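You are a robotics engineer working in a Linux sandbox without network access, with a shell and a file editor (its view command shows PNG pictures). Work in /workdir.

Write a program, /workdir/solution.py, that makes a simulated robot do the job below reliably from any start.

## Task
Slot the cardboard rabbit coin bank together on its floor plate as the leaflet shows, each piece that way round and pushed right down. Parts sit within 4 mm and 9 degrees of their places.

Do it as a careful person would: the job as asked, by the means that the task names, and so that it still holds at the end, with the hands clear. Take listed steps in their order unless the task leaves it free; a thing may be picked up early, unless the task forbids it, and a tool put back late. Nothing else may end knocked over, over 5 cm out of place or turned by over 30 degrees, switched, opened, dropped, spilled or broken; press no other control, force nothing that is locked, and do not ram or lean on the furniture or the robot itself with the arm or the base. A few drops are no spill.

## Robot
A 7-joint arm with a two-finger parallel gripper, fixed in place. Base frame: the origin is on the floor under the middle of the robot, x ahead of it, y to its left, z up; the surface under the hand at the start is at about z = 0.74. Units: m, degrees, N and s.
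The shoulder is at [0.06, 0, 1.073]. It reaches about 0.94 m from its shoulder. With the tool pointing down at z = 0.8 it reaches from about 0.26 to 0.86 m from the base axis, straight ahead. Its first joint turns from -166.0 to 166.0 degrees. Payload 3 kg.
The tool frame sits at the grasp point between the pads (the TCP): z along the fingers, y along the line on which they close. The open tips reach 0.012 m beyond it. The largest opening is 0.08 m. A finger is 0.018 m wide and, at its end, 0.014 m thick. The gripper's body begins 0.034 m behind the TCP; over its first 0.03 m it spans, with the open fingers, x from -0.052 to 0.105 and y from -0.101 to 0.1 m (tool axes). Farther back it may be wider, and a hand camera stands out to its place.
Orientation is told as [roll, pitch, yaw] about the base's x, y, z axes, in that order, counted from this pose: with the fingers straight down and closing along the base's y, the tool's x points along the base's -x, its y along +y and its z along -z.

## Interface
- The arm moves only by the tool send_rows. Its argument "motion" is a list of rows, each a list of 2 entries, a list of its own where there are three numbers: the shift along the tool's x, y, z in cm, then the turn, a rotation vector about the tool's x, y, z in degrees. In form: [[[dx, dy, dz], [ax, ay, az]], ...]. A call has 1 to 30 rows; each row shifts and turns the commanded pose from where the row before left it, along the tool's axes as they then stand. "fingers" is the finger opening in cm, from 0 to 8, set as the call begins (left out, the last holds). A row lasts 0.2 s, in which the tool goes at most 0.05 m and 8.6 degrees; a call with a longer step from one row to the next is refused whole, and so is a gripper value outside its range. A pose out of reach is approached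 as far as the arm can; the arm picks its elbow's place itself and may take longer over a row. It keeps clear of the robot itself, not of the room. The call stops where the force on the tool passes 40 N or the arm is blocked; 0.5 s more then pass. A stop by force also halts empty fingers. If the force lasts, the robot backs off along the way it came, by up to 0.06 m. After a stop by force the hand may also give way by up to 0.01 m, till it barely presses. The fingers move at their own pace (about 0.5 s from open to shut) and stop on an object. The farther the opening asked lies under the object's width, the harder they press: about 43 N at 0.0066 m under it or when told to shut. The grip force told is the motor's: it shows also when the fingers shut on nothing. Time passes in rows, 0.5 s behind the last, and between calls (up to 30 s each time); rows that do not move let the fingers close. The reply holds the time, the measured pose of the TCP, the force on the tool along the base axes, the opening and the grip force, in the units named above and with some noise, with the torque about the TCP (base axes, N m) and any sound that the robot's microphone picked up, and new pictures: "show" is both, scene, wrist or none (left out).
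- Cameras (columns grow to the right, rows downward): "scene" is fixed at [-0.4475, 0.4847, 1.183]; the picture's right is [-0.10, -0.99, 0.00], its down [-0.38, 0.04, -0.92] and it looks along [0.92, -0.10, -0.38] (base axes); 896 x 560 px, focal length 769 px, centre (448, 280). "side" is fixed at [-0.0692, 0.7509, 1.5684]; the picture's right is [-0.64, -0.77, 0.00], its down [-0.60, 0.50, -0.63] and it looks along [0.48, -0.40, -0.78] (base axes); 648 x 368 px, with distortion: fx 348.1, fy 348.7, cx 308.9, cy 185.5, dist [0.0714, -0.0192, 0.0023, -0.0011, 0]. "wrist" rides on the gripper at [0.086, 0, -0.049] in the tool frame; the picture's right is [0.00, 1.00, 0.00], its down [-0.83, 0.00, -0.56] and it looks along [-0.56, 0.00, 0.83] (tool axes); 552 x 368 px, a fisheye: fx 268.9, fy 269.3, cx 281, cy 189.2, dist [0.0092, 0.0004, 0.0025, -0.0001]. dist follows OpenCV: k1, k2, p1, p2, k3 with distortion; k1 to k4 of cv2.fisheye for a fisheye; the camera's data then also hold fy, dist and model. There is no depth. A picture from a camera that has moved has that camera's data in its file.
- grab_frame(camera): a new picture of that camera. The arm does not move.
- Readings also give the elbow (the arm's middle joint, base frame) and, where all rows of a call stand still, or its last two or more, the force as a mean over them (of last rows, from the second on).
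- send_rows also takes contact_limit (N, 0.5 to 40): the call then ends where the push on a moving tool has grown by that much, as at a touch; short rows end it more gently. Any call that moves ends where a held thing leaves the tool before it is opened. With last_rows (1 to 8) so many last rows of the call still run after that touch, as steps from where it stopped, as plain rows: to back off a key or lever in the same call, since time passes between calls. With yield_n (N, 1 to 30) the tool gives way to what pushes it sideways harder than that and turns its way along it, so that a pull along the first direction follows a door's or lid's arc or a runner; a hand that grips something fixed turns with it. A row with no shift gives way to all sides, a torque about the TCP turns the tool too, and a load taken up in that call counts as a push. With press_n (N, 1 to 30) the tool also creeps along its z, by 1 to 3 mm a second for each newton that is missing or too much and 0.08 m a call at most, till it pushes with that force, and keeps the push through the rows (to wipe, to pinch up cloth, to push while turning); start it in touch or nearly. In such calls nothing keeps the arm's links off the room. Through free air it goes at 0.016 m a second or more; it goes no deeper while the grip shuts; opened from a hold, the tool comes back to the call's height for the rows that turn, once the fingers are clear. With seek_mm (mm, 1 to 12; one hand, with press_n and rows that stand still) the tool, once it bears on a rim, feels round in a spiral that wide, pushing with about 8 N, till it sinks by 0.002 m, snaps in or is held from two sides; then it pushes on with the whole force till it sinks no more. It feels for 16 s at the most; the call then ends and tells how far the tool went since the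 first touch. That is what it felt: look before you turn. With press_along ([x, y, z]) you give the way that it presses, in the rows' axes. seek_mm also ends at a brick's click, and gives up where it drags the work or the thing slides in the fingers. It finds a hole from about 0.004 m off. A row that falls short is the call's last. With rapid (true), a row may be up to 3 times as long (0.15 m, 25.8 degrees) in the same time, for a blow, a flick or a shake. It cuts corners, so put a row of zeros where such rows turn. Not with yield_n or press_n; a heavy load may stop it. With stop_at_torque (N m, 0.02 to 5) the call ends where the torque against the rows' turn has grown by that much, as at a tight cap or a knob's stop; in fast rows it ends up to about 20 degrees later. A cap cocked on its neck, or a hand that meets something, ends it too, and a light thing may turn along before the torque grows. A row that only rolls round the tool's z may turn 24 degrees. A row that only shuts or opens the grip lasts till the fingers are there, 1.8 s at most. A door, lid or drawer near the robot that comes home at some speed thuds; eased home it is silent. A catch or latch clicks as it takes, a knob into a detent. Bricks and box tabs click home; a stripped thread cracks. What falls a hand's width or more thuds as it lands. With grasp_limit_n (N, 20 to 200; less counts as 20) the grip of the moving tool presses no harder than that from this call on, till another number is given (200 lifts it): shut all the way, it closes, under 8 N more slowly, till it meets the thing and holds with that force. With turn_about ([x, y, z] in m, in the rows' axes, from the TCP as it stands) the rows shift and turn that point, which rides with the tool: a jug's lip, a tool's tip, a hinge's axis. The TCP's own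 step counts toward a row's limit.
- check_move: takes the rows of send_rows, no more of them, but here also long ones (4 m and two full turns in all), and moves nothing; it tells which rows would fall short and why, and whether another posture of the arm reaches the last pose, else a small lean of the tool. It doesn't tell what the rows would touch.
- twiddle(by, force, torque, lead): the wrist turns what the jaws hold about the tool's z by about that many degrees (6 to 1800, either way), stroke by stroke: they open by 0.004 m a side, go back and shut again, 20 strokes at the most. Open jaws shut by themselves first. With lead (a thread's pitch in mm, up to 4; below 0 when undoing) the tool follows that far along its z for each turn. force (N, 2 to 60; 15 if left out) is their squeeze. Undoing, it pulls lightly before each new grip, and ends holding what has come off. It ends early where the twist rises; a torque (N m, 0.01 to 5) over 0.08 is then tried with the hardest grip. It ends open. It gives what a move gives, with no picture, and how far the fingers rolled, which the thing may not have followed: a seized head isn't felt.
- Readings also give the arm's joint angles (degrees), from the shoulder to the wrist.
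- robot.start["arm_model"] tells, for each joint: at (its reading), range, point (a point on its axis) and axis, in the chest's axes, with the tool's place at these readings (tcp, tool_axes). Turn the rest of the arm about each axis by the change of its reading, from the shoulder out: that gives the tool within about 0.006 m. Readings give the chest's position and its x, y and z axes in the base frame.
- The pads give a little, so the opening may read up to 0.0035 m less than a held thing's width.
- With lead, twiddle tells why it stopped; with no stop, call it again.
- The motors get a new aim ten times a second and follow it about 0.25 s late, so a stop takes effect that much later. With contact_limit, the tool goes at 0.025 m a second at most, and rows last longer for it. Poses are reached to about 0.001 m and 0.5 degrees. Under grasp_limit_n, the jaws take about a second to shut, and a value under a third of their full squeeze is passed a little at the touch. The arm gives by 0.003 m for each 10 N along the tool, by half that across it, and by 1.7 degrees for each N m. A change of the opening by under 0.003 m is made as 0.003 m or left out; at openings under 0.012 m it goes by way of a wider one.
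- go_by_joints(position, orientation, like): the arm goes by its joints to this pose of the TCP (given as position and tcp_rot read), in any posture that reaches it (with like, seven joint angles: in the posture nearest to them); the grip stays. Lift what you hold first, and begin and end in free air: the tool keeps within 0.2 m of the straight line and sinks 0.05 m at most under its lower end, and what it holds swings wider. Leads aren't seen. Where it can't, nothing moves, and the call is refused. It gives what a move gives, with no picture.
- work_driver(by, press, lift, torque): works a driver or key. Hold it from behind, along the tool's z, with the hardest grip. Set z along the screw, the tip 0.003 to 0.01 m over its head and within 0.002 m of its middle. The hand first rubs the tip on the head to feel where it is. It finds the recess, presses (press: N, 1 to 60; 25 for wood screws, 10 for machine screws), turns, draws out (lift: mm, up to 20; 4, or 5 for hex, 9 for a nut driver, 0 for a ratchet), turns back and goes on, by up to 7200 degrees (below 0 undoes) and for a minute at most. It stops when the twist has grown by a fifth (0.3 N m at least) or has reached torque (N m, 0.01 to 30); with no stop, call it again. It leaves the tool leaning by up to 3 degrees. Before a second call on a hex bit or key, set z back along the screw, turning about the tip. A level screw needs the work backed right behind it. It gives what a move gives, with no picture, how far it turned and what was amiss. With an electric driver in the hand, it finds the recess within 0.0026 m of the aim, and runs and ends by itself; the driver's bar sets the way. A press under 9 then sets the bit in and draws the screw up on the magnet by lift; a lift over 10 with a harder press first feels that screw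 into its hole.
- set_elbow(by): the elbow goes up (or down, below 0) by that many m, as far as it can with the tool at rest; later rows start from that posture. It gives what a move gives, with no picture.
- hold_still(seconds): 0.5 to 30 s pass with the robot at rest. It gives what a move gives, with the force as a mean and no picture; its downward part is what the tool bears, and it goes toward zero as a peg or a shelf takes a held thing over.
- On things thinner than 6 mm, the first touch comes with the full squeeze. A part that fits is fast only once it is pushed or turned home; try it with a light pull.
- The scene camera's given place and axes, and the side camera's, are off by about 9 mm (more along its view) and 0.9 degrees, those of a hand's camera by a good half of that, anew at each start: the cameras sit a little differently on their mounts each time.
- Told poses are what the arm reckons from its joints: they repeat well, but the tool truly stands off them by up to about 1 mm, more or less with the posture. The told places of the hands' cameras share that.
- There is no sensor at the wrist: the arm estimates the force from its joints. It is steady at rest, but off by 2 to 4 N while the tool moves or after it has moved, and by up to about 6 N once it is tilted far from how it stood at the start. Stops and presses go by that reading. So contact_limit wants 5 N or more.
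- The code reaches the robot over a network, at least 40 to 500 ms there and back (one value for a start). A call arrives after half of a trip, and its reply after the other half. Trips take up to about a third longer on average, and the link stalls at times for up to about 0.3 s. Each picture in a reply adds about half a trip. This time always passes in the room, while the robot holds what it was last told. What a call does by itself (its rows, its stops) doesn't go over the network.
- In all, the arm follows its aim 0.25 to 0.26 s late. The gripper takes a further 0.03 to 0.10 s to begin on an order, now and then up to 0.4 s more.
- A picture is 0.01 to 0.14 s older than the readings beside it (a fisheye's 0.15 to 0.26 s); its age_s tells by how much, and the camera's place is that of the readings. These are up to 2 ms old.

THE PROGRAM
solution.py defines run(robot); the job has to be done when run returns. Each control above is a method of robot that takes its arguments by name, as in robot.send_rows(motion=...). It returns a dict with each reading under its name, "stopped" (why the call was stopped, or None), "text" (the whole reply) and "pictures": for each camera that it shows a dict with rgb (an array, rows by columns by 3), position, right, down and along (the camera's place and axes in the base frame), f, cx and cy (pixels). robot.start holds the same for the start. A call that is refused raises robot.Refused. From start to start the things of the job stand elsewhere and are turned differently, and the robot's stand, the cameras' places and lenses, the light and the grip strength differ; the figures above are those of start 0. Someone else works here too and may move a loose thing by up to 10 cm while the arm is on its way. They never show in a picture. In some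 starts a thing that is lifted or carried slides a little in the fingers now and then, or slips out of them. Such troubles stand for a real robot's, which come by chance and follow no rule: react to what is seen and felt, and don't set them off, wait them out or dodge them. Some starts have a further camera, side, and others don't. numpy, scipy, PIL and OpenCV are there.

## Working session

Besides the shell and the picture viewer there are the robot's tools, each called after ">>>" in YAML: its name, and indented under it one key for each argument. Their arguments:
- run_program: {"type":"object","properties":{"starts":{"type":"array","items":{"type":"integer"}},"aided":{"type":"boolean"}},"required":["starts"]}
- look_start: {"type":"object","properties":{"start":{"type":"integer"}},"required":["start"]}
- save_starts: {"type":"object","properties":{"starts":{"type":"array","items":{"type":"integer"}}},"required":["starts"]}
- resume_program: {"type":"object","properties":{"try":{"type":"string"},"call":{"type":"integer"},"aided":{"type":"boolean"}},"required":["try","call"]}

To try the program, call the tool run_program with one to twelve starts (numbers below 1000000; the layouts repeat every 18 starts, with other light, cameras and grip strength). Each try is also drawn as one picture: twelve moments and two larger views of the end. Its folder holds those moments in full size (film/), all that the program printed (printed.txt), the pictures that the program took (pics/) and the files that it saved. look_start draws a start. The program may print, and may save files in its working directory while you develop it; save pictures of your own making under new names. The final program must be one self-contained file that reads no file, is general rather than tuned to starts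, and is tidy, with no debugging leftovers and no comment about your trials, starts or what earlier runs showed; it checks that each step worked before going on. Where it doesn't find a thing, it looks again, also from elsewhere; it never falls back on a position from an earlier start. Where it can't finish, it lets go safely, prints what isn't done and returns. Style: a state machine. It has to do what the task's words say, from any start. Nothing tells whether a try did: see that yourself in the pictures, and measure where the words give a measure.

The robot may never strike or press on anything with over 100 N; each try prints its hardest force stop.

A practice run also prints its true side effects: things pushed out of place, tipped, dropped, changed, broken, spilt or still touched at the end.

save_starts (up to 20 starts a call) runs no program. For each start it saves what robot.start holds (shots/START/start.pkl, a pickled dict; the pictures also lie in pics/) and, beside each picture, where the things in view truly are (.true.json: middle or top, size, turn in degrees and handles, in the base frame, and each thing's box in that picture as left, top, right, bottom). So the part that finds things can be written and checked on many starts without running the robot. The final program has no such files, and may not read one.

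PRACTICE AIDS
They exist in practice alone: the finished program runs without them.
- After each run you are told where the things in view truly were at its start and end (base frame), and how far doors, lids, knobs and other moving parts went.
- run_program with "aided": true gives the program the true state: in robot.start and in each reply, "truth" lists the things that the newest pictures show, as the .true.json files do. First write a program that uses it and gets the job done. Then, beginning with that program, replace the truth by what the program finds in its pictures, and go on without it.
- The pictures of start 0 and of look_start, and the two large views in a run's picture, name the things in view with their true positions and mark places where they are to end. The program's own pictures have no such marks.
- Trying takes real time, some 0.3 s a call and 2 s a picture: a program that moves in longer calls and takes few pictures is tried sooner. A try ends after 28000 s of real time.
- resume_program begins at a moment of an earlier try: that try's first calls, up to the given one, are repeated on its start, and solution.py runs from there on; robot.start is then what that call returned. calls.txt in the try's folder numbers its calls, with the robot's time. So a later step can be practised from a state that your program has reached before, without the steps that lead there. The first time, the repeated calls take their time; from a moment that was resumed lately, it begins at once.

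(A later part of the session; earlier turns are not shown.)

```bash
cd /workdir && ls && ls src runs && wc -l src/* && cat build_dev.sh && cat src/a_head.py src/b_parts.py
```

```text
ba.py
base_explore.py
build_dev.sh
dev.py
ed.py
f2.py
faces.py
faces_scene.pkl
fake.py
fit003.pkl
geom.py
grid0.py
gridfit.py
lg.sh
lib.py
ov1.py
ov2.py
pics
plan0.py
plan1.py
plan2.py
reach.py
runs
scene3.pkl
sheet.py
shots
show.py
show2.py
show3.py
show4.py
solution.py
src
start0
t_5.py
t_board.py
t_cal.py
t_col.py
t_fail.py
t_find.py
t_find2.py
t_fit.py
t_fit2.py
t_grip.py
t_hand.py
t_hold.py
t_ik.py
t_insp.py
t_loose.py
t_null.py
t_pin.py
t_pinch.py
t_plan.py
t_plate.py
t_scene.py
t_slip.py
t_start.py
t_strip.py
t_wh.py
t_wh2.py
t_x.py
tmp
v
runs:
002_start0
003_start0
004_start3
005_start0
006_start1
006_start15
006_start2
006_start4
006_start5
006_start6
007_start1
007_start4
007_start6
008_start6
009_start0
009_start15
009_start4
009_start9
010_start10
010_start11
010_start12
010_start13
010_start14
010_start16
010_start17
010_start2
010_start3
010_start5
010_start7
010_start8
011_start13
011_start20
011_start23
011_start25
011_start28
011_start29
011_start32
011_start35
011_start37
011_start42
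011_start45
011_start8
012_start20
013_start100
013_start101
013_start103
013_start112
014_start112
015_start200
015_start201
015_start202
015_start203
015_start204
015_start205
016_start206
016_start207
016_start208
016_start209
016_start210
016_start211
020_start209
020_start211
021_start211
022_start0
022_start1
022_start2
022_start3
022_start4
022_start5
022_start6
022_start7
023_start400
023_start401
023_start402
023_start403
023_start404
023_start405
023_start406
023_start407
023_start408
023_start409
023_start410
023_start411
024_start0
025_start3
026_start0

src:
a_head.py
b_parts.py
c_view.py
d_arm.py
e_fit.py
f_find.py
f_grips.py
g_job.py
x_dev.py
x_drop.py
x_exp1.py
x_exp2.py
x_exp3.py
x_exp4.py
x_exp5.py
x_exp6.py
   72 src/a_head.py
  207 src/b_parts.py
  205 src/c_view.py
  128 src/d_arm.py
   81 src/e_fit.py
  180 src/f_find.py
  133 src/f_grips.py
  552 src/g_job.py
   41 src/x_dev.py
   24 src/x_drop.py
   98 src/x_exp1.py
   57 src/x_exp2.py
   37 src/x_exp3.py
   35 src/x_exp4.py
   17 src/x_exp5.py
   28 src/x_exp6.py
 1895 total
cat src/a_head.py src/b_parts.py src/c_view.py src/d_arm.py src/e_fit.py src/f_find.py src/f_grips.py src/g_job.py src/x_dev.py $1 > solution.py && python -c "import solution"
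"""Slots the cardboard rabbit coin bank together on its floor plate.

Lengths are in mm and angles in degrees. Poses are 4x4 matrices. The board
frame has its origin on the gridded board under the middle of the floor plate,
x along the board (the rabbit looks toward -x), y away from the robot, z up.
A piece's own frame has its outline in the x-z plane.
"""
from collections import namedtuple
from contextlib import suppress
from copy import copy
from dataclasses import dataclass
from functools import cache
from itertools import islice, product

import cv2
import numpy as np
from scipy import ndimage
from scipy.spatial import ConvexHull, KDTree
from scipy.spatial.transform import Rotation

inv = np.linalg.inv
norm = np.linalg.norm


# ---------------------------------------------------------------- poses

def shift(x=0.0, y=0.0, z=0.0):
    pose = np.eye(4)
    pose[:3, 3] = x, y, z
    return pose


def turn(x=0.0, y=0.0, z=0.0):
    pose = np.eye(4)
    pose[:3, :3] = Rotation.from_rotvec([x, y, z], degrees=True).as_matrix()
    return pose


def twist(six):
    """The pose of a shift and a rotation vector."""
    return shift(*six[:3]) @ turn(*six[3:6])


def untwist(pose):
    return np.r_[pose[:3, 3], Rotation.from_matrix(pose[:3, :3]).as_rotvec(degrees=True)]


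def apply(pose, points):
    return np.asarray(points, float) @ pose[:3, :3].T + pose[:3, 3]


def gap(a, b):
    """How far two poses lie apart: a length and an angle."""
    six = untwist(inv(a) @ b)
    return norm(six[:3]), norm(six[3:])


def unit(vectors):
    return vectors / np.maximum(norm(vectors, axis=-1, keepdims=True), 1e-9)


def solve(misfit, start, spread, scale=np.inf, rounds=5):
    """Robust least squares. Each unknown is drawn toward 0 as far as its `spread` is small."""
    x = np.array(start, float)
    for _ in range(rounds):
        off = misfit(x)
        slope = np.stack([(misfit(x + step) - off) / 1e-3 for step in 1e-3 * np.eye(len(x))], 1)
        weighted = slope.T / (1 + (off / scale) ** 2)
        pull = 1 / np.square(spread, dtype=float) * np.ones(len(x))
        x -= np.linalg.solve(weighted @ slope + np.diag(pull), weighted @ off + pull * x)
    return x


# ---------------------------------------------------------------- the kit

CARD = 4.0
PLATE_HALF = (88, 65)
PLATE_TOP = 8.0
HOLDER_FLOOR = 2.0
RASTER, RASTER_REACH = 0.5, 130
FLAT = turn(x=-90)


Grip = namedtuple("Grip", "pose span")


def by_faces(x, z, lean=0, heading=0):
    """A grip across the card. The heading tells on which side the hand's camera is."""
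    return Grip(shift(x, 0, z) @ turn(y=lean) @ turn(z=heading) @ turn(x=180), CARD)


class Slab:
    """A flat body with an outline."""

    def __init__(self, corners, thickness=CARD):
        self.corners, self.half = np.array(corners, float), thickness / 2
        self.raster = np.zeros((int(2 * RASTER_REACH / RASTER),) * 2, np.uint8)
        cv2.fillPoly(self.raster, [np.int32(16 * (self.corners + RASTER_REACH) / RASTER)], 1, shift=4)
        points, tangents = [], []
        for a, b in zip(self.corners, np.roll(self.corners, -1, 0)):
            count = round(norm(b - a) / 2)
            points += [a + (b - a) * (k + 0.5) / count for k in range(count)]
            tangents += [unit(b - a)] * count
        self.rim = np.insert(points, 1, 0, axis=1)
        self.along = np.insert(tangents, 1, 0, axis=1)
        self.outward = np.cross((0, 1, 0), self.along)
        steps = np.arange(-RASTER_REACH, RASTER_REACH, 6.0)
        grid = np.array(list(product(steps, [0], steps)))
        self.inside = grid[self.covers(grid)]
        self.ring = (self.rim + 4 * self.outward)[::2]
        self.ring = self.ring[~self.covers(self.ring)]
        self.centre = np.insert(np.argwhere(self.raster).mean(0)[::-1] * RASTER - RASTER_REACH, 1, 0)
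        self.skin = np.vstack([points + (0, side * self.half, 0) for points in (self.rim, self.inside) for side in (-1, 1)])

    def covers(self, points):
        """Whether points of the slab's plane lie within its outline."""
        cells = np.clip(np.rint((points[..., ::2] + RASTER_REACH) / RASTER), 0, len(self.raster) - 1).astype(int)
        return self.raster[cells[..., 1], cells[..., 0]] > 0


def block(length, width, height, place):
    """A box that stands on a place, as a slab and its pose."""
    corners = np.array([(-1, -1), (1, -1), (1, 1), (-1, 1)]) * (length / 2, width / 2)
    return Slab(corners, height), place @ shift(z=height / 2) @ FLAT


def cloud(bodies):
    """Points on the skins of bodies, each given as (slab, pose)."""
    return np.vstack([apply(pose, slab.skin) for slab, pose in bodies])


def overlap(slab, pose, bodies):
    """The share of a slab that lies inside other bodies."""
    inside = np.zeros(len(slab.inside), bool)
    for other, where in bodies:
        points = apply(inv(where) @ pose, slab.inside)
        inside |= other.covers(points) & (abs(points[:, 1]) < other.half + 1)
    return inside.mean()


class Kind(Slab):
    """A shape of the kit, which comes in a holder so high. `entry` is the height over its seat
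    from which it may touch others on its way down. `way` leads to there, as shifts and turns
    from the seat along the board's axes. `drop` is how far short of the seat the hand has to stop."""

    def __init__(self, outline, mirrored=False, holder=16, grips=(), entry=0.0, way=None, drop=0.0):
        corners = np.array([pair.split(",") for pair in outline.split()], float)
        super().__init__(np.vstack([corners, corners[::-1] * (-1, 1)]) if mirrored else corners)
        self.mirrored, self.holder, self.grips = mirrored, holder, grips
        self.entry, self.drop = entry, drop
        self.way = way or [(0, 0, entry + 30, 0, 0, 0)]


PLATE = Kind("64,-65 73,-63.2 81,-58 86.2,-50 88,-41 88,41 86.2,50 81,58 73,63.2 64,65", True)
FLANK = Kind(
    """-47,0 -20,0 -20,-5 -17.5,-7.5 17.5,-7.5 20,-5 20,0 45,0 48.3,0.5 51,2 56.5,7.5 60.5,14 63,21 64,29
    62.9,37 60.3,44 56.3,50.3 52.6,54 52,55.5 52,59 51,62.5 48.8,65 45.5,66 42,66 40.2,63 40.2,33 35.8,33
    35.8,63 34,66 10,66 10,70.5 8,73 -8,73 -10,70.5 -10,66 -34,66 -35.8,63 -35.8,33 -40.2,33 -40.2,63
    -42,66 -45,66 -48.5,65 -51,62.5 -52,59 -52,5 -51.3,2.5 -49.5,0.7""",
    grips=[by_faces(0, 48), by_faces(6, 47, 20), by_faces(20, 54, 40)], entry=7.5)
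CHEST = Kind(
    """23,0 24.8,3 24.8,33 29.2,33 29.2,3 31,0 59,0 62,1.5 63,4 63,24 62,26.5 59,28 56,28 54.2,25 54.2,14
    49.8,14 49.8,25 48,28 46,28 46,60 44.5,63 41,64 39.2,61 39.2,51 34.8,51 34.8,61 33,64 31,64 31,68 27,72
    14,72 14,106 12.5,109 10,110 4,110 2.2,107 2.2,95""",
    True, grips=[by_faces(0, 85)], entry=66)
RUMP = Kind(
    """23,0 24.8,3 24.8,33 29.2,33 29.2,3 31,0 39,0 42,1.5 43,4 43,52 42,63 39.3,71.5 35.3,79 29.5,85.7
    22.5,90.7 14.5,94 4,96 2.2,93 2.2,85.3""",
    True, grips=[by_faces(0, 81), by_faces(0, 81, -20), by_faces(-8, 80, -40)], entry=66)
BACK = Kind(
    "10.2,-24.8 10.2,-29 34,-29 35.5,-27.5 35.5,27.5 34,29 10.2,29 10.2,24.8",
    True, holder=10, grips=[Grip(inv(FLAT) @ shift(-22, 0, z) @ turn(y=180), 58) for z in (10, 10.8)],
    way=[(0, 0, 58, 0, 20, 0), (0, 0, 22, 0, 20, 0), (0, -1.5, 20, 0, 0, 0), (0, -1.5, 16, -7, 0, 0),
         (0, -1.5, 6, -7, 0, 0), (0, 0.8, 6, -7, 0, 0), (0, 0.8, 3, 0, 0, 0)])
TAIL = Kind(
    """-2.2,0 2.2,0 2.2,-19.8 4,-23 7.1,-22.9 8.4,-23.6 9.2,-26.1 11.1,-28.5 13.9,-29.7 16.1,-29.7 18.7,-28.5
    21.1,-30.3 24.9,-31.5 27.7,-30.8 29.7,-28.8 30.6,-26.1 33.9,-26.3 36.9,-25.1 38.9,-22.5 39.4,-19.8
    38.7,-16.8 41.1,-15.1 42.7,-11.3 41.4,-7.1 38.7,-4.9 39.4,-2.3 38.9,0.9 36.9,3.5 33.9,4.7 30.6,4.4
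    29.6,7.2 27.4,9.2 24.9,9.7 22.1,9.1 19.4,7.5 15.2,7.5 14.6,9.2 13.6,11.2 11.7,12 -8.1,12 -10.1,11.2
    -11,9.2 -11,-11.5 -10.1,-13.6 -8.1,-14.5 -4,-14.5 -2.2,-11.5""",
    grips=[by_faces(25.5, 7.5, 30, 180)], entry=34)
FOOT = Kind(
    """-2.2,0 2.2,0 2.2,-11 4,-14 10.2,-14 12.5,-6.7 13.9,-0.2 13.7,3.8 12.2,7.3 9.5,10.5 6.2,12.5 2,13.8
    -2,13.8 -7,12.3 -13.5,10 -41,0.1 -44,-1.9 -45.8,-4.7 -45.7,-7.7 -43.8,-10.5 -40.5,-12.5 -36,-13.6
    -31,-14 -4,-14 -2.2,-11""",
    holder=10, grips=[by_faces(-18.5, 13, -25)], entry=28)
PAW = Kind(
    """-2.2,0 2.2,0 2.2,-19 4,-22 7,-21.9 9.3,-20.9 10.6,-19.2 11,-17.2 11,10.3 10.3,12.8 8.8,14.3 6.5,15
    -20,15.6 -21.8,12.6 -21.8,2.8 -26.2,2.8 -26.2,12.6 -28,15.7 -30.5,15.8 -34.5,14.8 -37.7,12.6 -40,9
    -41,4.8 -40.8,0.8 -39.5,-2.7 -37,-5.7 -9.5,-21.3 -7,-21.9 -4,-22 -2.2,-19""",
    holder=10, grips=[by_faces(-29, 4), by_faces(-30, 10)], entry=35)
CARROT = Kind(
    """-39.2,0 -34.8,0 -34.8,-2.7 -33,-5.7 21.1,-10.5 24.6,-10 27.1,-8.5 28.9,-6.5 32.9,-6.5 34.8,-3.5 34.8,0
    39.2,0 39.2,-4 41,-7 43.6,-8.2 48.1,-9.6 53.6,-10.5 56.3,-10.2 57.7,-8.8 57.3,-7 55.1,-5 52.6,-3.5
    52.3,-2.5 53.1,-1.6 57.1,-0.2 58.7,1.8 57.1,3.9 53.1,5.3 52.3,6.3 52.8,7.3 55.4,8.8 57.5,11 57.9,12.7
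    56.6,14 53.6,14.5 48.1,13.5 41.1,11.2 35.1,9.2 31.6,9.1 30.1,10 28.6,13.3 26.6,15.5 24.4,16.8 21.1,17.2
    4.6,14.8 -57.9,5.8 -60.4,4.3 -61.4,1.5 -60.4,-1.3 -57.9,-2.8 -46.9,-3.9 -46,-4.5 -45.9,-5.6 -41,-5.7
    -39.2,-2.7""",
    holder=10, grips=[by_faces(22, 19, 22, 180), by_faces(22, 19, 22)], entry=20, drop=6.5)
MUZZLE = Kind(
    """-2.2,0 2.2,0 2.2,-21.6 4,-24.6 12,-24.6 12,-20.1 13.4,-19.8 14.2,-19.1 18.7,-3.9 20.7,3.1 21.9,11.6
    21.5,16.6 20.5,22.1 18.7,25.6 15.9,29.3 12.4,32.1 9.2,34.1 4.9,36.4 -0.1,37.8 -5.1,38.1 -10,37.1
    -11.8,34.1 -11.8,16.8 -16.2,16.8 -16.2,32.4 -17.9,35.1 -24.1,33.3 -34.1,29.3 -35.9,28.4 -37.8,25.8
    -37.8,9.9 -42.2,9.9 -42.2,22.6 -43.8,25.4 -48.1,24 -52.6,21.8 -55.9,18.8 -58.3,15.1 -59.5,11.1 -59.8,7.1
    -59.3,3.6 -57.9,-0.1 -55.6,-3.4 -52.1,-6.1 -48.1,-8 -31.1,-13.9 -19.6,-18.8 -15.1,-19.1 -13.8,-19.4
    -12.9,-21.4 -12.9,-35.9 -12.4,-37.6 -11.3,-38.7 -9.6,-39 -4,-39 -2.2,-35.9""",
    holder=20, grips=[by_faces(-15, 15)], entry=54)
FACE = Kind(
    """2.2,0 2.2,-26.4 4,-29.4 8.2,-29.3 16.2,-28.3 23.2,-26.4 30.2,-23.9 35.2,-20.7 38.2,-16.7 39.6,-13.2
    39.9,-10.7 39.2,-7.2 37.7,-4.7 34.2,-1.7 32.2,-0.2 31.7,1.3 31.7,6.3 31.2,11.3 30.2,14.8 28.2,18.8
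    25.9,22.8 25.9,32.3 25.2,34.8 23.7,36.7 21.7,37.6 20,37.8 18.2,34.8 18.2,25.7 13.8,25.7 13.8,34.8 12,37.8""",
    True, grips=[by_faces(-17, 17), by_faces(17, 17)], entry=50)
WHISKERS = Kind(
    "2.2,0 2.2,-17 4,-20 29,-19.6 23,-12 36,-8 23,-3 29,4 10,3 8,12",
    True, holder=10, grips=[Grip(shift(z=8) @ turn(z=-90) @ turn(x=180), 58)], entry=37)
EAR = Kind(
    """-2.2,0 2.2,0 2.2,-19 4,-22 7.1,-22 9,-21.4 10,-19.4 10,4.4 13.8,11.2 17.2,20.6 19.4,30.6 20.2,40.6
    19.9,49.4 18.8,56.2 17.2,61.2 14.9,65.6 12.1,68.1 9.1,69 5.9,68.1 2.5,65.6 -0.9,61.2 -3.8,55.6 -6.9,48.1
    -9.4,38.8 -10.5,29.4 -10.6,21.9 -10,10.6 -10,-19.1 -9.1,-21.2 -7.1,-22 -4,-22 -2.2,-19""",
    grips=[by_faces(7, 56)], entry=34)


STOPS = [block(18, 146, 7, shift(x=x)) for x in (-48, 48)] + [block(192, 18, 7, shift(y=y)) for y in (-36, 36)]


def middle(kind, pose):
    rim = apply(pose, kind.rim)
    return (rim.min(0) + rim.max(0)) / 2


def holder(kind, pose):
    """The holder in which a piece stands along the board, or on which the back lies."""
    size = (44, 40) if kind is BACK else (np.ptp(apply(pose, kind.rim)[:, 0]) + 11, 16)
    return block(*size, kind.holder, shift(*middle(kind, pose)[:2]))


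def nearest_twin(kind, pose, reference):
    """Of the poses that a symmetric piece's outline cannot tell apart, the one turned least from a reference."""
    flips = [np.eye(4), turn(z=180), turn(x=180), turn(y=180)][:4 if kind is BACK else 2 if kind.mirrored else 1]
    return min((pose @ flip for flip in flips), key=lambda twin: gap(twin, reference)[1])


@dataclass(eq=False)
class Piece:
    """`seat` is where it belongs, `pose` where it was last seen; it slots into the pieces named in `into`."""
    name: str
    kind: Kind
    seat: np.ndarray
    into: tuple = ()
    pose: np.ndarray = None
    seated: bool = False


def leaflet():
    """The floor plate and the pieces in the order of the leaflet's steps."""
    def at(x, y, z, yaw=0):
        return shift(x, y, PLATE_TOP + z) @ turn(z=yaw)

    flanks = ("far flank", "near flank")
    return [
        Piece("floor plate", PLATE, at(0, 0, -CARD / 2) @ FLAT, pose=at(0, 0, -CARD / 2) @ FLAT, seated=True),
        Piece("far flank", FLANK, at(0, 27, 0), ("floor plate",)),
        Piece("near flank", FLANK, at(0, -27, 0), ("floor plate",)),
        Piece("chest", CHEST, at(-38, 0, 0, -90), flanks),
        Piece("rump", RUMP, at(38, 0, 0, -90), flanks),
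        Piece("back", BACK, at(0, 0, 68, 180) @ FLAT, flanks),
        Piece("tail", TAIL, at(38, 0, 85.3), ("rump",)),
        Piece("far foot", FOOT, at(-38, 52, 14), ("chest",)),
        Piece("near foot", FOOT, at(-38, -52, 14), ("chest",)),
        Piece("far paw", PAW, at(-38, 37, 51), ("chest",)),
        Piece("near paw", PAW, at(-38, -37, 51), ("chest",)),
        Piece("carrot", CARROT, at(-62, 0, 53.8, 90), ("far paw", "near paw")),
        Piece("muzzle", MUZZLE, at(-38, 0, 95), ("chest",)),
        Piece("face", FACE, at(-52, 0, 111.8, -90), ("muzzle",)),
        Piece("whiskers", WHISKERS, at(-78, 0, 104.9, -90), ("muzzle",)),
        Piece("far ear", EAR, at(-52, 16, 137.5), ("face",)),
        Piece("near ear", EAR, at(-52, -16, 137.5), ("face",)),
    ]
```

```bash
cd /workdir && cat src/g_job.py
```

```text
# ---------------------------------------------------------------- the job

FAST, SLOW, CREEP = 45, 8, 2
BOARD_HEIGHT = 747
EASY_REACH, MOST_DRAWN = 645, 43
PROBES = [(0, 0), (0, 0.7), (0, -0.7), (1.2, 0), (-1.2, 0), (0, 1.4), (0, -1.4)]
MOST_SETBACKS, MOST_GRASPS = 8, 10


class Surprise(Exception):
    """Something did not go as planned; the job goes on by way of the state `recover`."""


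def raised(pose, height):
    return shift(z=max(height - pose[2, 3], 0)) @ pose


def displaced(pose, six):
    """A pose shifted, and turned about its own origin, along the board's axes."""
    return shift(*pose[:3, 3]) @ twist(six) @ shift(*-pose[:3, 3]) @ pose


class Job:
    """The state machine. Each state is a method that returns the next one."""

    def __init__(self, robot):
        self.arm = Arm(robot)
        self.pieces, self.fixtures = leaflet(), list(STOPS)
        self.start_view = View(robot.start["pictures"]["wrist"], self.arm.pose, self.arm.opening)
        self.camera = inv(self.arm.pose) @ self.start_view.told
        self.mount = np.eye(4)
        self.board = self.piece = self.grip = self.hold = self.aside = None
        self.spots, self.hints = [], []
        self.drawn = self.felt = 0.0
        self.setbacks = self.grasps = 0
        self.resume = self.locate

    def run(self):
        state = self.locate
        while state:
            self.enter(state)  #DBG
            try:
                state = state()
            except (Surprise, self.arm.robot.Refused) as surprise:
                print(f"{state.__name__}, {self.piece.name if self.piece else 'board'}: {str(surprise)[:60]}")
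                self.setbacks += 1
                state = self.recover if self.setbacks <= MOST_SETBACKS else self.leave
        undone = [piece.name for piece in self.pieces if not piece.seated]
        print("Not done: " + ", ".join(undone) if undone else "The rabbit is put together.")

    # ------------------------------------------------------------ moving

    @property
    def here(self):
        return inv(self.board) @ self.arm.pose

    @property
    def aim(self):
        return inv(self.board) @ self.arm.aim

    @property
    def holding(self):
        if self.hold is None:
            return False
        least, most = (-3.6, 1.5) if self.grip.span == CARD else (-7, 4)
        return least < self.arm.opening - self.grip.span < most

    def bodies(self, but=None):
        return self.fixtures + [(piece.kind, piece.pose) for piece in self.pieces
                                if piece.pose is not None and piece is not but]

    def room(self, *tools):
        return min(self.arm.posture(self.board @ tool)[1] for tool in tools)

    def reachable(self, tools):
        return max(tools, key=lambda tool: min(self.room(tool), 8))

    def feel(self, *legs, **options):
        """A move that may end early; tells why it did."""
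        return self.arm.move(*[(self.board @ pose, step) for pose, step in legs], **options)

    def go(self, *legs, **options):
        why = self.feel(*legs, **options)
        if why:
            raise Surprise(why)

    def clear_height(self, start, goal):
        """How high the tool has to be to pass over all that stands near its way."""
        way = np.linspace(start[:2, 3], goal[:2, 3], 12)
        top = 115 if any(piece.pose is None for piece in self.pieces) else 40
        for slab, pose in self.bodies(self.piece if self.hold is not None else None):
            rim = apply(pose, slab.rim)
            if norm(rim[::8, None, :2] - way, axis=2).min() < 140:
                top = max(top, rim[:, 2].max())
        hanging = max(tool[2, 3] - lowest(tool, self.arm.opening) for tool in (start, goal))
        if self.hold is not None:
            hanging = max(hanging, *(tool[2, 3] - apply(tool @ self.hold, self.piece.kind.rim)[:, 2].min() + 12
                                     for tool in (start, goal)))
        return top + hanging + 22

    def way_to(self, goal):
        height = self.clear_height(self.aim, goal)
        return [(raised(self.aim, height), FAST), (raised(goal, height), FAST), (goal, 30)]

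    def mind_elbow(self):
        if abs(self.arm.reading["joint angles"][2]) > 40:
            self.feel((raised(self.aim, self.clear_height(self.aim, self.aim) + 50), FAST))
            self.arm.unwind()

    # ------------------------------------------------------------ looking

    def picture(self, *legs, **options):
        self.go(*legs, show="wrist", **options)
        view = View(self.arm.reading["pictures"]["wrist"], self.arm.pose, self.arm.opening, self.start_view.cast)
        view.pose = inv(self.board) @ view.told @ self.mount
        return view

    def look(self, *legs, **options):
        """Moves, takes a picture and sets the board's place by it; a change has to show twice."""
        view = self.picture(*legs, **options)
        for _ in range(3):
            expected = view.pose
            if fit_grid(view):
                self.board = view.told @ self.mount @ inv(view.pose)
                if gap(expected, view.pose)[0] < 3:
                    return view
            view = self.picture()
        raise Surprise("the board is not where it was")

    def look_from(self, eyes, **options):
        return [self.look(*self.way_to(eye), **options) for eye in eyes]

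    def eye(self, place, heading, target=None):
        """The tool's pose with the camera at a place; with a target, leaned most of the way toward it."""
        pose = upright(heading)
        if target is not None:
            axis = np.cross((pose @ self.camera)[:3, 2], unit(np.subtract(target, place)))
            pose = turn(*np.degrees(axis) * 0.8) @ pose
        pose = shift(*place - (pose @ self.camera @ self.mount)[:3, 3]) @ pose
        return raised(pose, self.clear_height(pose, pose))

    def eyes_round(self, centre, out, up):
        """Tool poses in a ring round a point, as far as the arm and the leaflet allow."""
        eyes = [self.eye(centre + apply(turn(z=heading), (out, 0, up)), heading, centre)
                for heading in range(-210, 121, 30)]
        return [eye for eye in eyes if (eye @ self.camera)[1, 3] < BOARD_Y[1] + 25 and self.room(eye) > 8]

    def eyes_on(self, piece, count):
        """The tool poses that show most of a piece."""
        centre = middle(piece.kind, piece.pose)

        def shown(eye):
            view = copy(self.start_view)
            view.pose = eye @ self.camera
            tangents = silhouette(view, piece.kind, piece.pose, self.bodies(piece))[2]
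            return norm(tangents, axis=1).sum() * abs(unit(view.pose[:3, 3] - centre) @ piece.pose[:3, 1])

        return sorted(self.eyes_round(centre, 150, 130), key=shown, reverse=True)[:count]

    def overview(self, tool):
        view = self.picture(*self.way_to(tool))
        return view if find_board(view) else None

    def find_again(self):
        for x, y, z in ((0, -150, 230), (0, -150, 330), (150, -200, 330), (-150, -200, 330)):
            tool = shift(x, y, z) @ upright(-90)
            view = self.overview(raised(tool, self.clear_height(tool, tool)))
            if view:
                self.board = view.told @ self.mount @ inv(view.pose)
                return
        raise Surprise("the board is not in sight")

    # ------------------------------------------------------------ the board and the kit

    def first_views(self):
        if not self.setbacks:
            self.start_view.pose = inv(self.board) @ self.start_view.told
            yield self.start_view
        for bearing in self.arm.bearing(self.arm.pose) + np.array([0, -25, -50, 15, -75]):
            yield self.picture((turn(z=bearing) @ shift(450, 0, 330) @ upright(180), FAST))

    def locate(self):
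        """Finds the board, in the first picture or else from places over the table."""
        self.board = shift(z=BOARD_HEIGHT)
        view = next(filter(find_board, self.first_views()), None)
        if view is None:
            raise Surprise("the board is not in sight")
        self.board = view.told @ inv(view.pose)
        return self.calibrate

    def calibrate(self):
        """Finds how the camera sits on the hand. Views between which only the wrist rolls count most."""
        spot = shift(0, -100, 175 + 15 * self.setbacks)
        stands = [(spot @ upright(heading), 1) for heading in (-180, -90, 0)]
        for leans in ((-22, -17, -12), (28, 22, 16)):
            tools = [spot @ shift(y=2.5 * lean) @ turn(x=lean) @ upright(-90) for lean in leans]
            stands.append((self.reachable(tools), 0.4))
        views = [(self.overview(tool), weight) for tool, weight in stands]
        if not all(view for view, _ in views):
            raise Surprise("the board is not in sight")

        def misfit(x):
            return np.concatenate([
                untwist(inv(self.board @ twist(x[6:]) @ view.pose) @ view.told @ twist(x[:6]))
                * (1, 1, 1, 5, 5, 5) * weight for view, weight in views])

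        x = solve(misfit, np.zeros(12), 100)
        if abs(misfit(x)).max() > 2:
            raise Surprise("the views disagree")
        self.mount, self.board = twist(x[:6]), self.board @ twist(x[6:])
        return self.draw_nearer

    def slide_board(self, edge, by):
        """Slides the board along its y, with the corners of both fingertips behind an edge."""
        way = np.sign(by)
        touch = edge @ upright(-90) @ shift(9 * way, 0, -12)
        behind = shift(y=-7 * way) @ touch
        self.look(*self.way_to(shift(z=30) @ behind), fingers=8)
        before = self.board
        self.go((behind, 4), contact_limit=10)
        self.feel((shift(y=by + 2.5 * way) @ touch, CREEP))
        off = shift(y=-7 * way) @ self.aim
        self.go((off, SLOW), (shift(z=30) @ off, SLOW))
        self.find_again()
        self.drawn += (inv(self.board) @ before)[1, 3]

    def draw_nearer(self):
        """Draws the board closer, by the plate's far stops, if its last row is at the arm's full stretch."""
        self.resume = self.draw_nearer
        for _ in range(3):
            too_far = -apply(inv(self.board), self.arm.points[1])[1] - EASY_REACH
            by = min(too_far, MOST_DRAWN - self.drawn)
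            if by > 5:
                self.slide_board(shift(0, PLATE_HALF[1] + 8, 2.5), -by)
        return self.survey

    def survey(self):
        """Finds the pieces from four places over each half of the board, and from others if need be."""
        self.resume = self.survey
        views = []
        for x in (240, 170):
            for side, heading in ((1, 180), (-1, 0)):
                stands = [[((side * (x - 120), y, 250), heading) for y in (70, 40, 10, -20, -50)],
                          [((side * x, y, 300), -90, (side * x, y + 10, 0)) for y in (-60, -100, -140)],
                          [((side * x, y, 230), -90, (side * x, 40, 50)) for y in (-130, -160, -190)],
                          [((side * x, y, 200), -90, (side * x, -110, 20)) for y in (-290, -260, -230)]]
                eyes = [self.reachable([self.eye(*stand) for stand in options]) for options in stands[::side]]
                views += self.look_from([eye for eye in eyes if self.room(eye) > 3], fingers=8)
            self.fixtures += find_kit(views, [piece for piece in self.missing if piece.kind is not BACK], self.bodies())
            for piece in self.missing:
                if piece.kind is BACK:
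                    self.find_back(piece, views)
            if not self.missing:
                break
        for first, second in zip(self.pieces, self.pieces[1:]):
            if first.kind is second.kind and self.distance(first) > self.distance(second):
                first.pose, second.pose = second.pose, first.pose
        return self.choose

    def distance(self, piece):
        return np.inf if piece.pose is None else norm((self.board @ piece.pose)[:2, 3] - self.arm.points[1, :2])

    @property
    def missing(self):
        return [piece for piece in self.pieces if piece.pose is None]

    def find_back(self, piece, views):
        pose = find_loose(views, BACK, self.bodies(), (BOARD_X[0], BOARD_Y[0], 0), (BOARD_X[1], BOARD_Y[1], 40))
        if pose is not None:
            piece.pose = nearest_twin(BACK, pose, FLAT)
            self.fixtures.append(holder(BACK, pose))

    # ------------------------------------------------------------ one piece

    def choose(self):
        self.piece = next((piece for piece in self.pieces if not piece.seated), None)
        self.setbacks = self.grasps = 0
        if self.piece is None:
            return self.push_back
        self.resume = self.miss
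        self.mind_elbow()
        return self.miss if self.piece.pose is None else self.inspect

    def inspect(self):
        """Takes a close look at the piece in its holder."""
        piece = self.piece
        views = self.look_from(self.eyes_on(piece, 1), fingers=wide(piece.kind.grips[0]) / 10)
        pose, share = fit_outline(views, piece.kind, piece.pose, LYING if piece.kind is BACK else STANDING,
                                  self.bodies(piece))
        self.note("inspect", piece.pose, pose, share)  #DBG
        if share < 0.35:
            raise Surprise("not where it was")
        piece.pose = pose
        return self.plan

    def fits(self, world, margin, *stops):
        """Whether the open hand can come to each stop, given as (the piece's pose, grip), and rise from there."""
        tools = [(pose @ grip.pose, wide(grip)) for pose, grip in stops]
        ways = [(shift(z=up) @ tool @ shift(z=-back), opening) for back, up in ((0, 0), (40, 0), (0, 25), (15, 0), (40, 40))
                for tool, opening in tools]
        return (all(tilt(tool) < MOST_TILT and lowest(tool, opening) > 0.3 for tool, opening in tools)
                and all(clearance(tool, opening, world) > margin for tool, opening in ways)
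                and all(self.room(tool) > 1 for tool, _ in ways[:2 * len(stops)]))

    def plan(self):
        """Picks a grip that leads to the seat, or else one with which the piece can be stood aside."""
        piece, kind = self.piece, self.piece.kind
        self.grasps += 1
        if self.grasps > MOST_GRASPS:
            return self.push_back
        world = cloud(self.bodies(piece))
        usual = [grip for grip in kind.grips if self.fits(world, -1, (piece.pose, grip))]
        if usual:
            self.aside, self.grip = None, max(usual, key=lambda grip: min(8, self.room(
                shift(z=60) @ piece.pose @ grip.pose, piece.pose @ grip.pose, piece.seat @ grip.pose)))
            return self.grasp
        ways = regrips(kind)
        takes = cache(lambda index: self.fits(world, 1, (piece.pose, ways.grips[index])))
        for index, stance in islice((way for way in ways.from_pose(piece.pose) if takes(way[0])), 60):
            self.grip, self.aside = ways.grips[index], self.free_place(ways.grips[index], stance, world)
            if self.aside is not None:
                return self.grasp
        raise Surprise("no grip fits")

    def free_place(self, grip, stance, world):
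        """Where on the bare board a grip can leave the piece in a stance for the next one to take it, or None."""
        kind, ways = self.piece.kind, regrips(self.piece.kind)
        pose, onward = ways.stances[stance], ways.onward[stance]
        short = shift(z=max(1.5 - lowest(pose @ grip.pose, wide(grip)), 0))
        radius = norm(apply(pose, kind.rim)[:, :2], axis=1).max()
        for x, y in product((0, -50, 50), (BOARD_Y[0] + radius + 8, -125)):
            if norm(world[:, :2] - (x, y), axis=1).min() < min(radius + 10, 50):
                continue
            for yaw in range(0, 360, 30):
                place = shift(x, y) @ turn(z=yaw) @ pose
                if self.fits(world, 4, (short @ place, grip), (place, onward)):
                    ways.effort[stance] += 40
                    return short @ place
        return None

    def grasp(self):
        piece, grip = self.piece, self.grip
        tool = piece.pose @ grip.pose
        between = apply(inv(grip.pose), piece.kind.rim)
        above = tool @ shift(z=min(between[abs(between[:, 0]) < 20, 2].min() - 20, -20))
        self.look(*self.way_to(above), fingers=wide(grip) / 10)
        self.go((tool, 5), contact_limit=10)
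        for _ in range(3):
            if not self.feel(fingers=0, grasp_limit_n=200 if grip.span == CARD else 20):
                break
            self.go(fingers=wide(grip) / 10)
            self.go((tool, 5), contact_limit=10)
        off = untwist(inv(self.here) @ tool)
        self.hold = twist(off * (1, 0, 1, 0, 1, 0)) @ inv(grip.pose)
        if not self.holding:
            raise Surprise("not in the fingers")
        return self.carry if self.aside is None else self.stand_aside

    def place(self):
        """The piece's seat as the pieces that it slots into really stand."""
        piece, planned, real = self.piece, [], []
        for other in self.pieces:
            if other.name in piece.into:
                foot = apply(other.seat, apply(inv(other.seat), piece.seat[:3, 3]) * (1, 0, 1))
                joint = [foot, foot + (0, 0, piece.kind.entry)]
                planned += list(apply(inv(piece.seat), joint))
                real += list(apply(other.pose @ inv(other.seat), joint))
        six = solve(lambda six: (apply(piece.seat @ twist(six), planned) - real).ravel(), np.zeros(6), 20, rounds=2)
        return piece.seat @ twist(six)

    def carry_to(self, pose):
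        """Lifts the piece out of where it is and takes it to a pose."""
        lifted = shift(z=25) @ self.aim
        goal = pose @ inv(self.hold)
        clear = self.clear_height(self.aim, goal)
        self.look((lifted, SLOW), (raised(lifted, clear), FAST), (raised(goal, clear), FAST), (goal, 25))
        if not self.holding:
            raise Surprise("it left the fingers")

    def carry(self):
        self.carry_to(displaced(self.place(), self.piece.kind.way[0]))
        return self.insert

    def insert(self):
        """Feels the piece down, a little aside where it is blocked. One that has slid in the
        fingers is home while the hand is still high, so what is felt does not decide alone."""
        kind, place = self.piece.kind, self.place()
        if kind.way[1:]:
            self.go(*[(displaced(place, six) @ inv(self.hold), 4) for six in kind.way[1:]], contact_limit=14)
        tool = place @ inv(self.hold)
        along = place[:3, 0] if self.grip.span == CARD else tool[:3, 0]
        up = place[:3, abs(place[2, :3]).argmax()]
        up = up * np.sign(up[2])
        for x, y in PROBES:
            aside = x * along + y * np.cross(up, along)
            if x or y:
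                self.go((shift(*up * 3) @ self.aim, SLOW), (shift(*aside + up * (self.felt + 3)) @ tool, SLOW))
            self.feel((shift(*aside + up * (kind.drop or -2.5)) @ tool, CREEP), contact_limit=8)
            self.felt = (self.here - tool)[:3, 3] @ up
            self.note("lower", shift(*aside) @ tool, self.here, self.felt)  #DBG
            if not self.holding:
                raise Surprise("it left the fingers")
            if self.felt < np.clip(kind.entry - 2, 2.2, 11):
                break
        if self.felt > max(kind.entry - 2, 20):
            raise Surprise("blocked")
        return self.release

    def let_go(self, pose, away):
        """Opens the fingers a little and draws them off the piece, which is left at a pose."""
        span = self.grip.span
        self.go(fingers=min(span + (8 if span > CARD else 4.5), 80) / 10)
        self.piece.pose, self.hold = pose, None
        self.go((away, SLOW))

    def release(self):
        piece = self.piece
        place = piece.seat if piece.into[0] in ("muzzle", "face") else self.place()
        self.go((shift(z=max(piece.kind.drop, self.felt)) @ place @ inv(self.hold), SLOW))
        self.let_go(self.place(), shift(z=45) @ self.aim)
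        return self.press if piece.kind.drop else self.verify

    def press(self):
        """Pushes down, with shut fingertips, a piece that the hand could not take all the way."""
        piece = self.piece
        top = piece.kind.rim[abs(piece.kind.rim[:, 0]) < 2, 2].max()
        touch = shift(*apply(piece.pose, (0, 0, top))) @ turn(y=-15) @ upright(0) @ shift(z=-12)
        self.look(*self.way_to(touch @ shift(z=-15)), fingers=0)
        self.feel((shift(z=-5) @ touch, CREEP), contact_limit=8)
        self.note("press", touch, self.here, 0)  #DBG
        self.go((touch @ shift(z=-25), SLOW))
        return self.verify

    def at_home(self, pose):
        off = untwist(pose @ inv(self.piece.seat))
        way = middle(self.piece.kind, pose) - middle(self.piece.kind, self.piece.seat)
        return way[2] < 2 and norm(way) < 4 and norm(off[3:]) < 8

    def verify(self):
        """Looks whether the piece is right down, and how the pieces that will bear others stand."""
        piece = self.piece
        piece.pose = self.place()
        views = self.look_from(self.eyes_on(piece, 2))
        fits = [fit_outline(views, piece.kind, shift(z=height) @ piece.pose, SEATED, self.bodies(piece))
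                for height in (0, 4, 8)]
        for pose, share in fits:  #DBG
            self.note("verify", piece.seat, pose, share)  #DBG
        pose, share = max(fits, key=lambda fit: fit[1] + 0.1 * self.at_home(fit[0]))
        if share < 0.3 or not self.at_home(pose):
            raise Surprise("not seen in its place")
        piece.seated = True
        for other in self.pieces:
            if other.seated and other.kind in (PAW, MUZZLE, FACE):
                pose, share = fit_outline(views, other.kind, other.pose, SEATED, self.bodies(other))
                self.note("bearer " + other.name, other.seat, pose, share)  #DBG
                if share > 0.5:
                    other.pose = pose
        return self.choose

    # ------------------------------------------------------------ setbacks

    def recover(self):
        """Gets the hand clear and finds the board anew."""
        piece = self.piece
        if self.hold is not None and not self.holding:
            piece.pose, self.hold = self.here @ self.hold, None
            regrips(piece.kind).distrust(self.grip)
        self.arm.aim = self.arm.pose
        if self.hold is None and self.arm.opening < 15:
            self.go(fingers=1.5)
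        self.feel((shift(z=25 + (piece.kind.entry if self.holding else 10)) @ self.aim, SLOW))
        self.mind_elbow()
        if self.resume == self.locate:
            return self.locate
        self.find_again()
        if not self.holding:
            return self.resume
        world = cloud(self.bodies(piece))
        places = (self.free_place(self.grip, stance, world) for _, stance in regrips(piece.kind).from_grip(self.grip))
        self.aside = next((place for place in places if place is not None), None)
        return self.carry if self.aside is None else self.stand_aside

    def stand_aside(self):
        """Leaves the piece on the bare board, where it can be seen and gripped anew."""
        self.carry_to(shift(z=30) @ self.aside)
        self.feel((self.aside @ inv(self.hold), CREEP), contact_limit=8)
        self.let_go(self.aside, self.aim @ shift(z=-45))
        return self.miss

    def miss(self):
        """Lists where to look for the piece: round the place where it was last, then all over the board."""
        piece = self.piece
        last = FLAT if piece.pose is None else piece.pose
        spot = middle(piece.kind, last)[:2]
        others = np.array(list(product(range(-320, 321, 160), (-130, 20))))
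        self.spots = [spot, *others[np.argsort(norm(others - spot, axis=1))]]
        self.hints = [last] + [shift(z=height) @ self.place() for height in np.arange(0, piece.kind.entry + 8, 5)]
        return self.search

    def search(self):
        """Looks for the piece from all round the next spot."""
        piece = self.piece
        if not self.spots:
            return self.push_back
        x, y = self.spots.pop(0)
        self.mind_elbow()
        eyes = self.eyes_round(np.array([x, y, 20]), 130, 200)
        if len(eyes) < 2:
            return self.search
        views = self.look_from(eyes[::max(round(len(eyes) / 5), 1)], fingers=8)
        box = (x - 140, y - 140, 0), (x + 140, y + 140, 210)
        pose = find_loose(views, piece.kind, self.bodies(piece), *box, self.hints, least=0.45)
        self.found(pose)  #DBG
        if pose is None:
            return self.search
        piece.pose = nearest_twin(piece.kind, pose, self.hints[0])
        return self.examine

    def examine(self):
        """Takes a close look at a piece that was searched for."""
        piece, kind = self.piece, self.piece.kind
        views = self.look_from(self.eyes_on(piece, 3))
        spread = FREE if levelled(kind, piece.pose) is None else LYING
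        pose, share = fit_outline(views, kind, piece.pose, spread, self.bodies(piece))
        self.note("examine", piece.pose, pose, share)  #DBG
        if share < 0.35:
            piece.pose = self.hints[0]
            return self.search
        piece.pose = pose
        return self.verify if self.at_home(nearest_twin(kind, pose, piece.seat)) else self.plan

    # ------------------------------------------------------------ the end

    def push_back(self):
        """Puts the board back where it was."""
        self.resume = self.push_back
        for _ in range(4):
            if self.drawn > 2.5:
                self.slide_board(shift(0, BOARD_Y[0], -3.5) @ turn(x=-15), self.drawn)
        return self.leave

    def leave(self):
        """Puts down what the hand still holds and takes the hand clear."""
        if self.holding:
            low = shift(0, -140, 14) @ shift(*-self.aim[:3, 3]) @ self.aim
            self.feel(*self.way_to(raised(low, 130)))
            self.feel((low, 5), contact_limit=8)
            self.feel(fingers=wide(self.grip) / 10)
        self.feel((raised(self.aim, 330), FAST))
        return None
```

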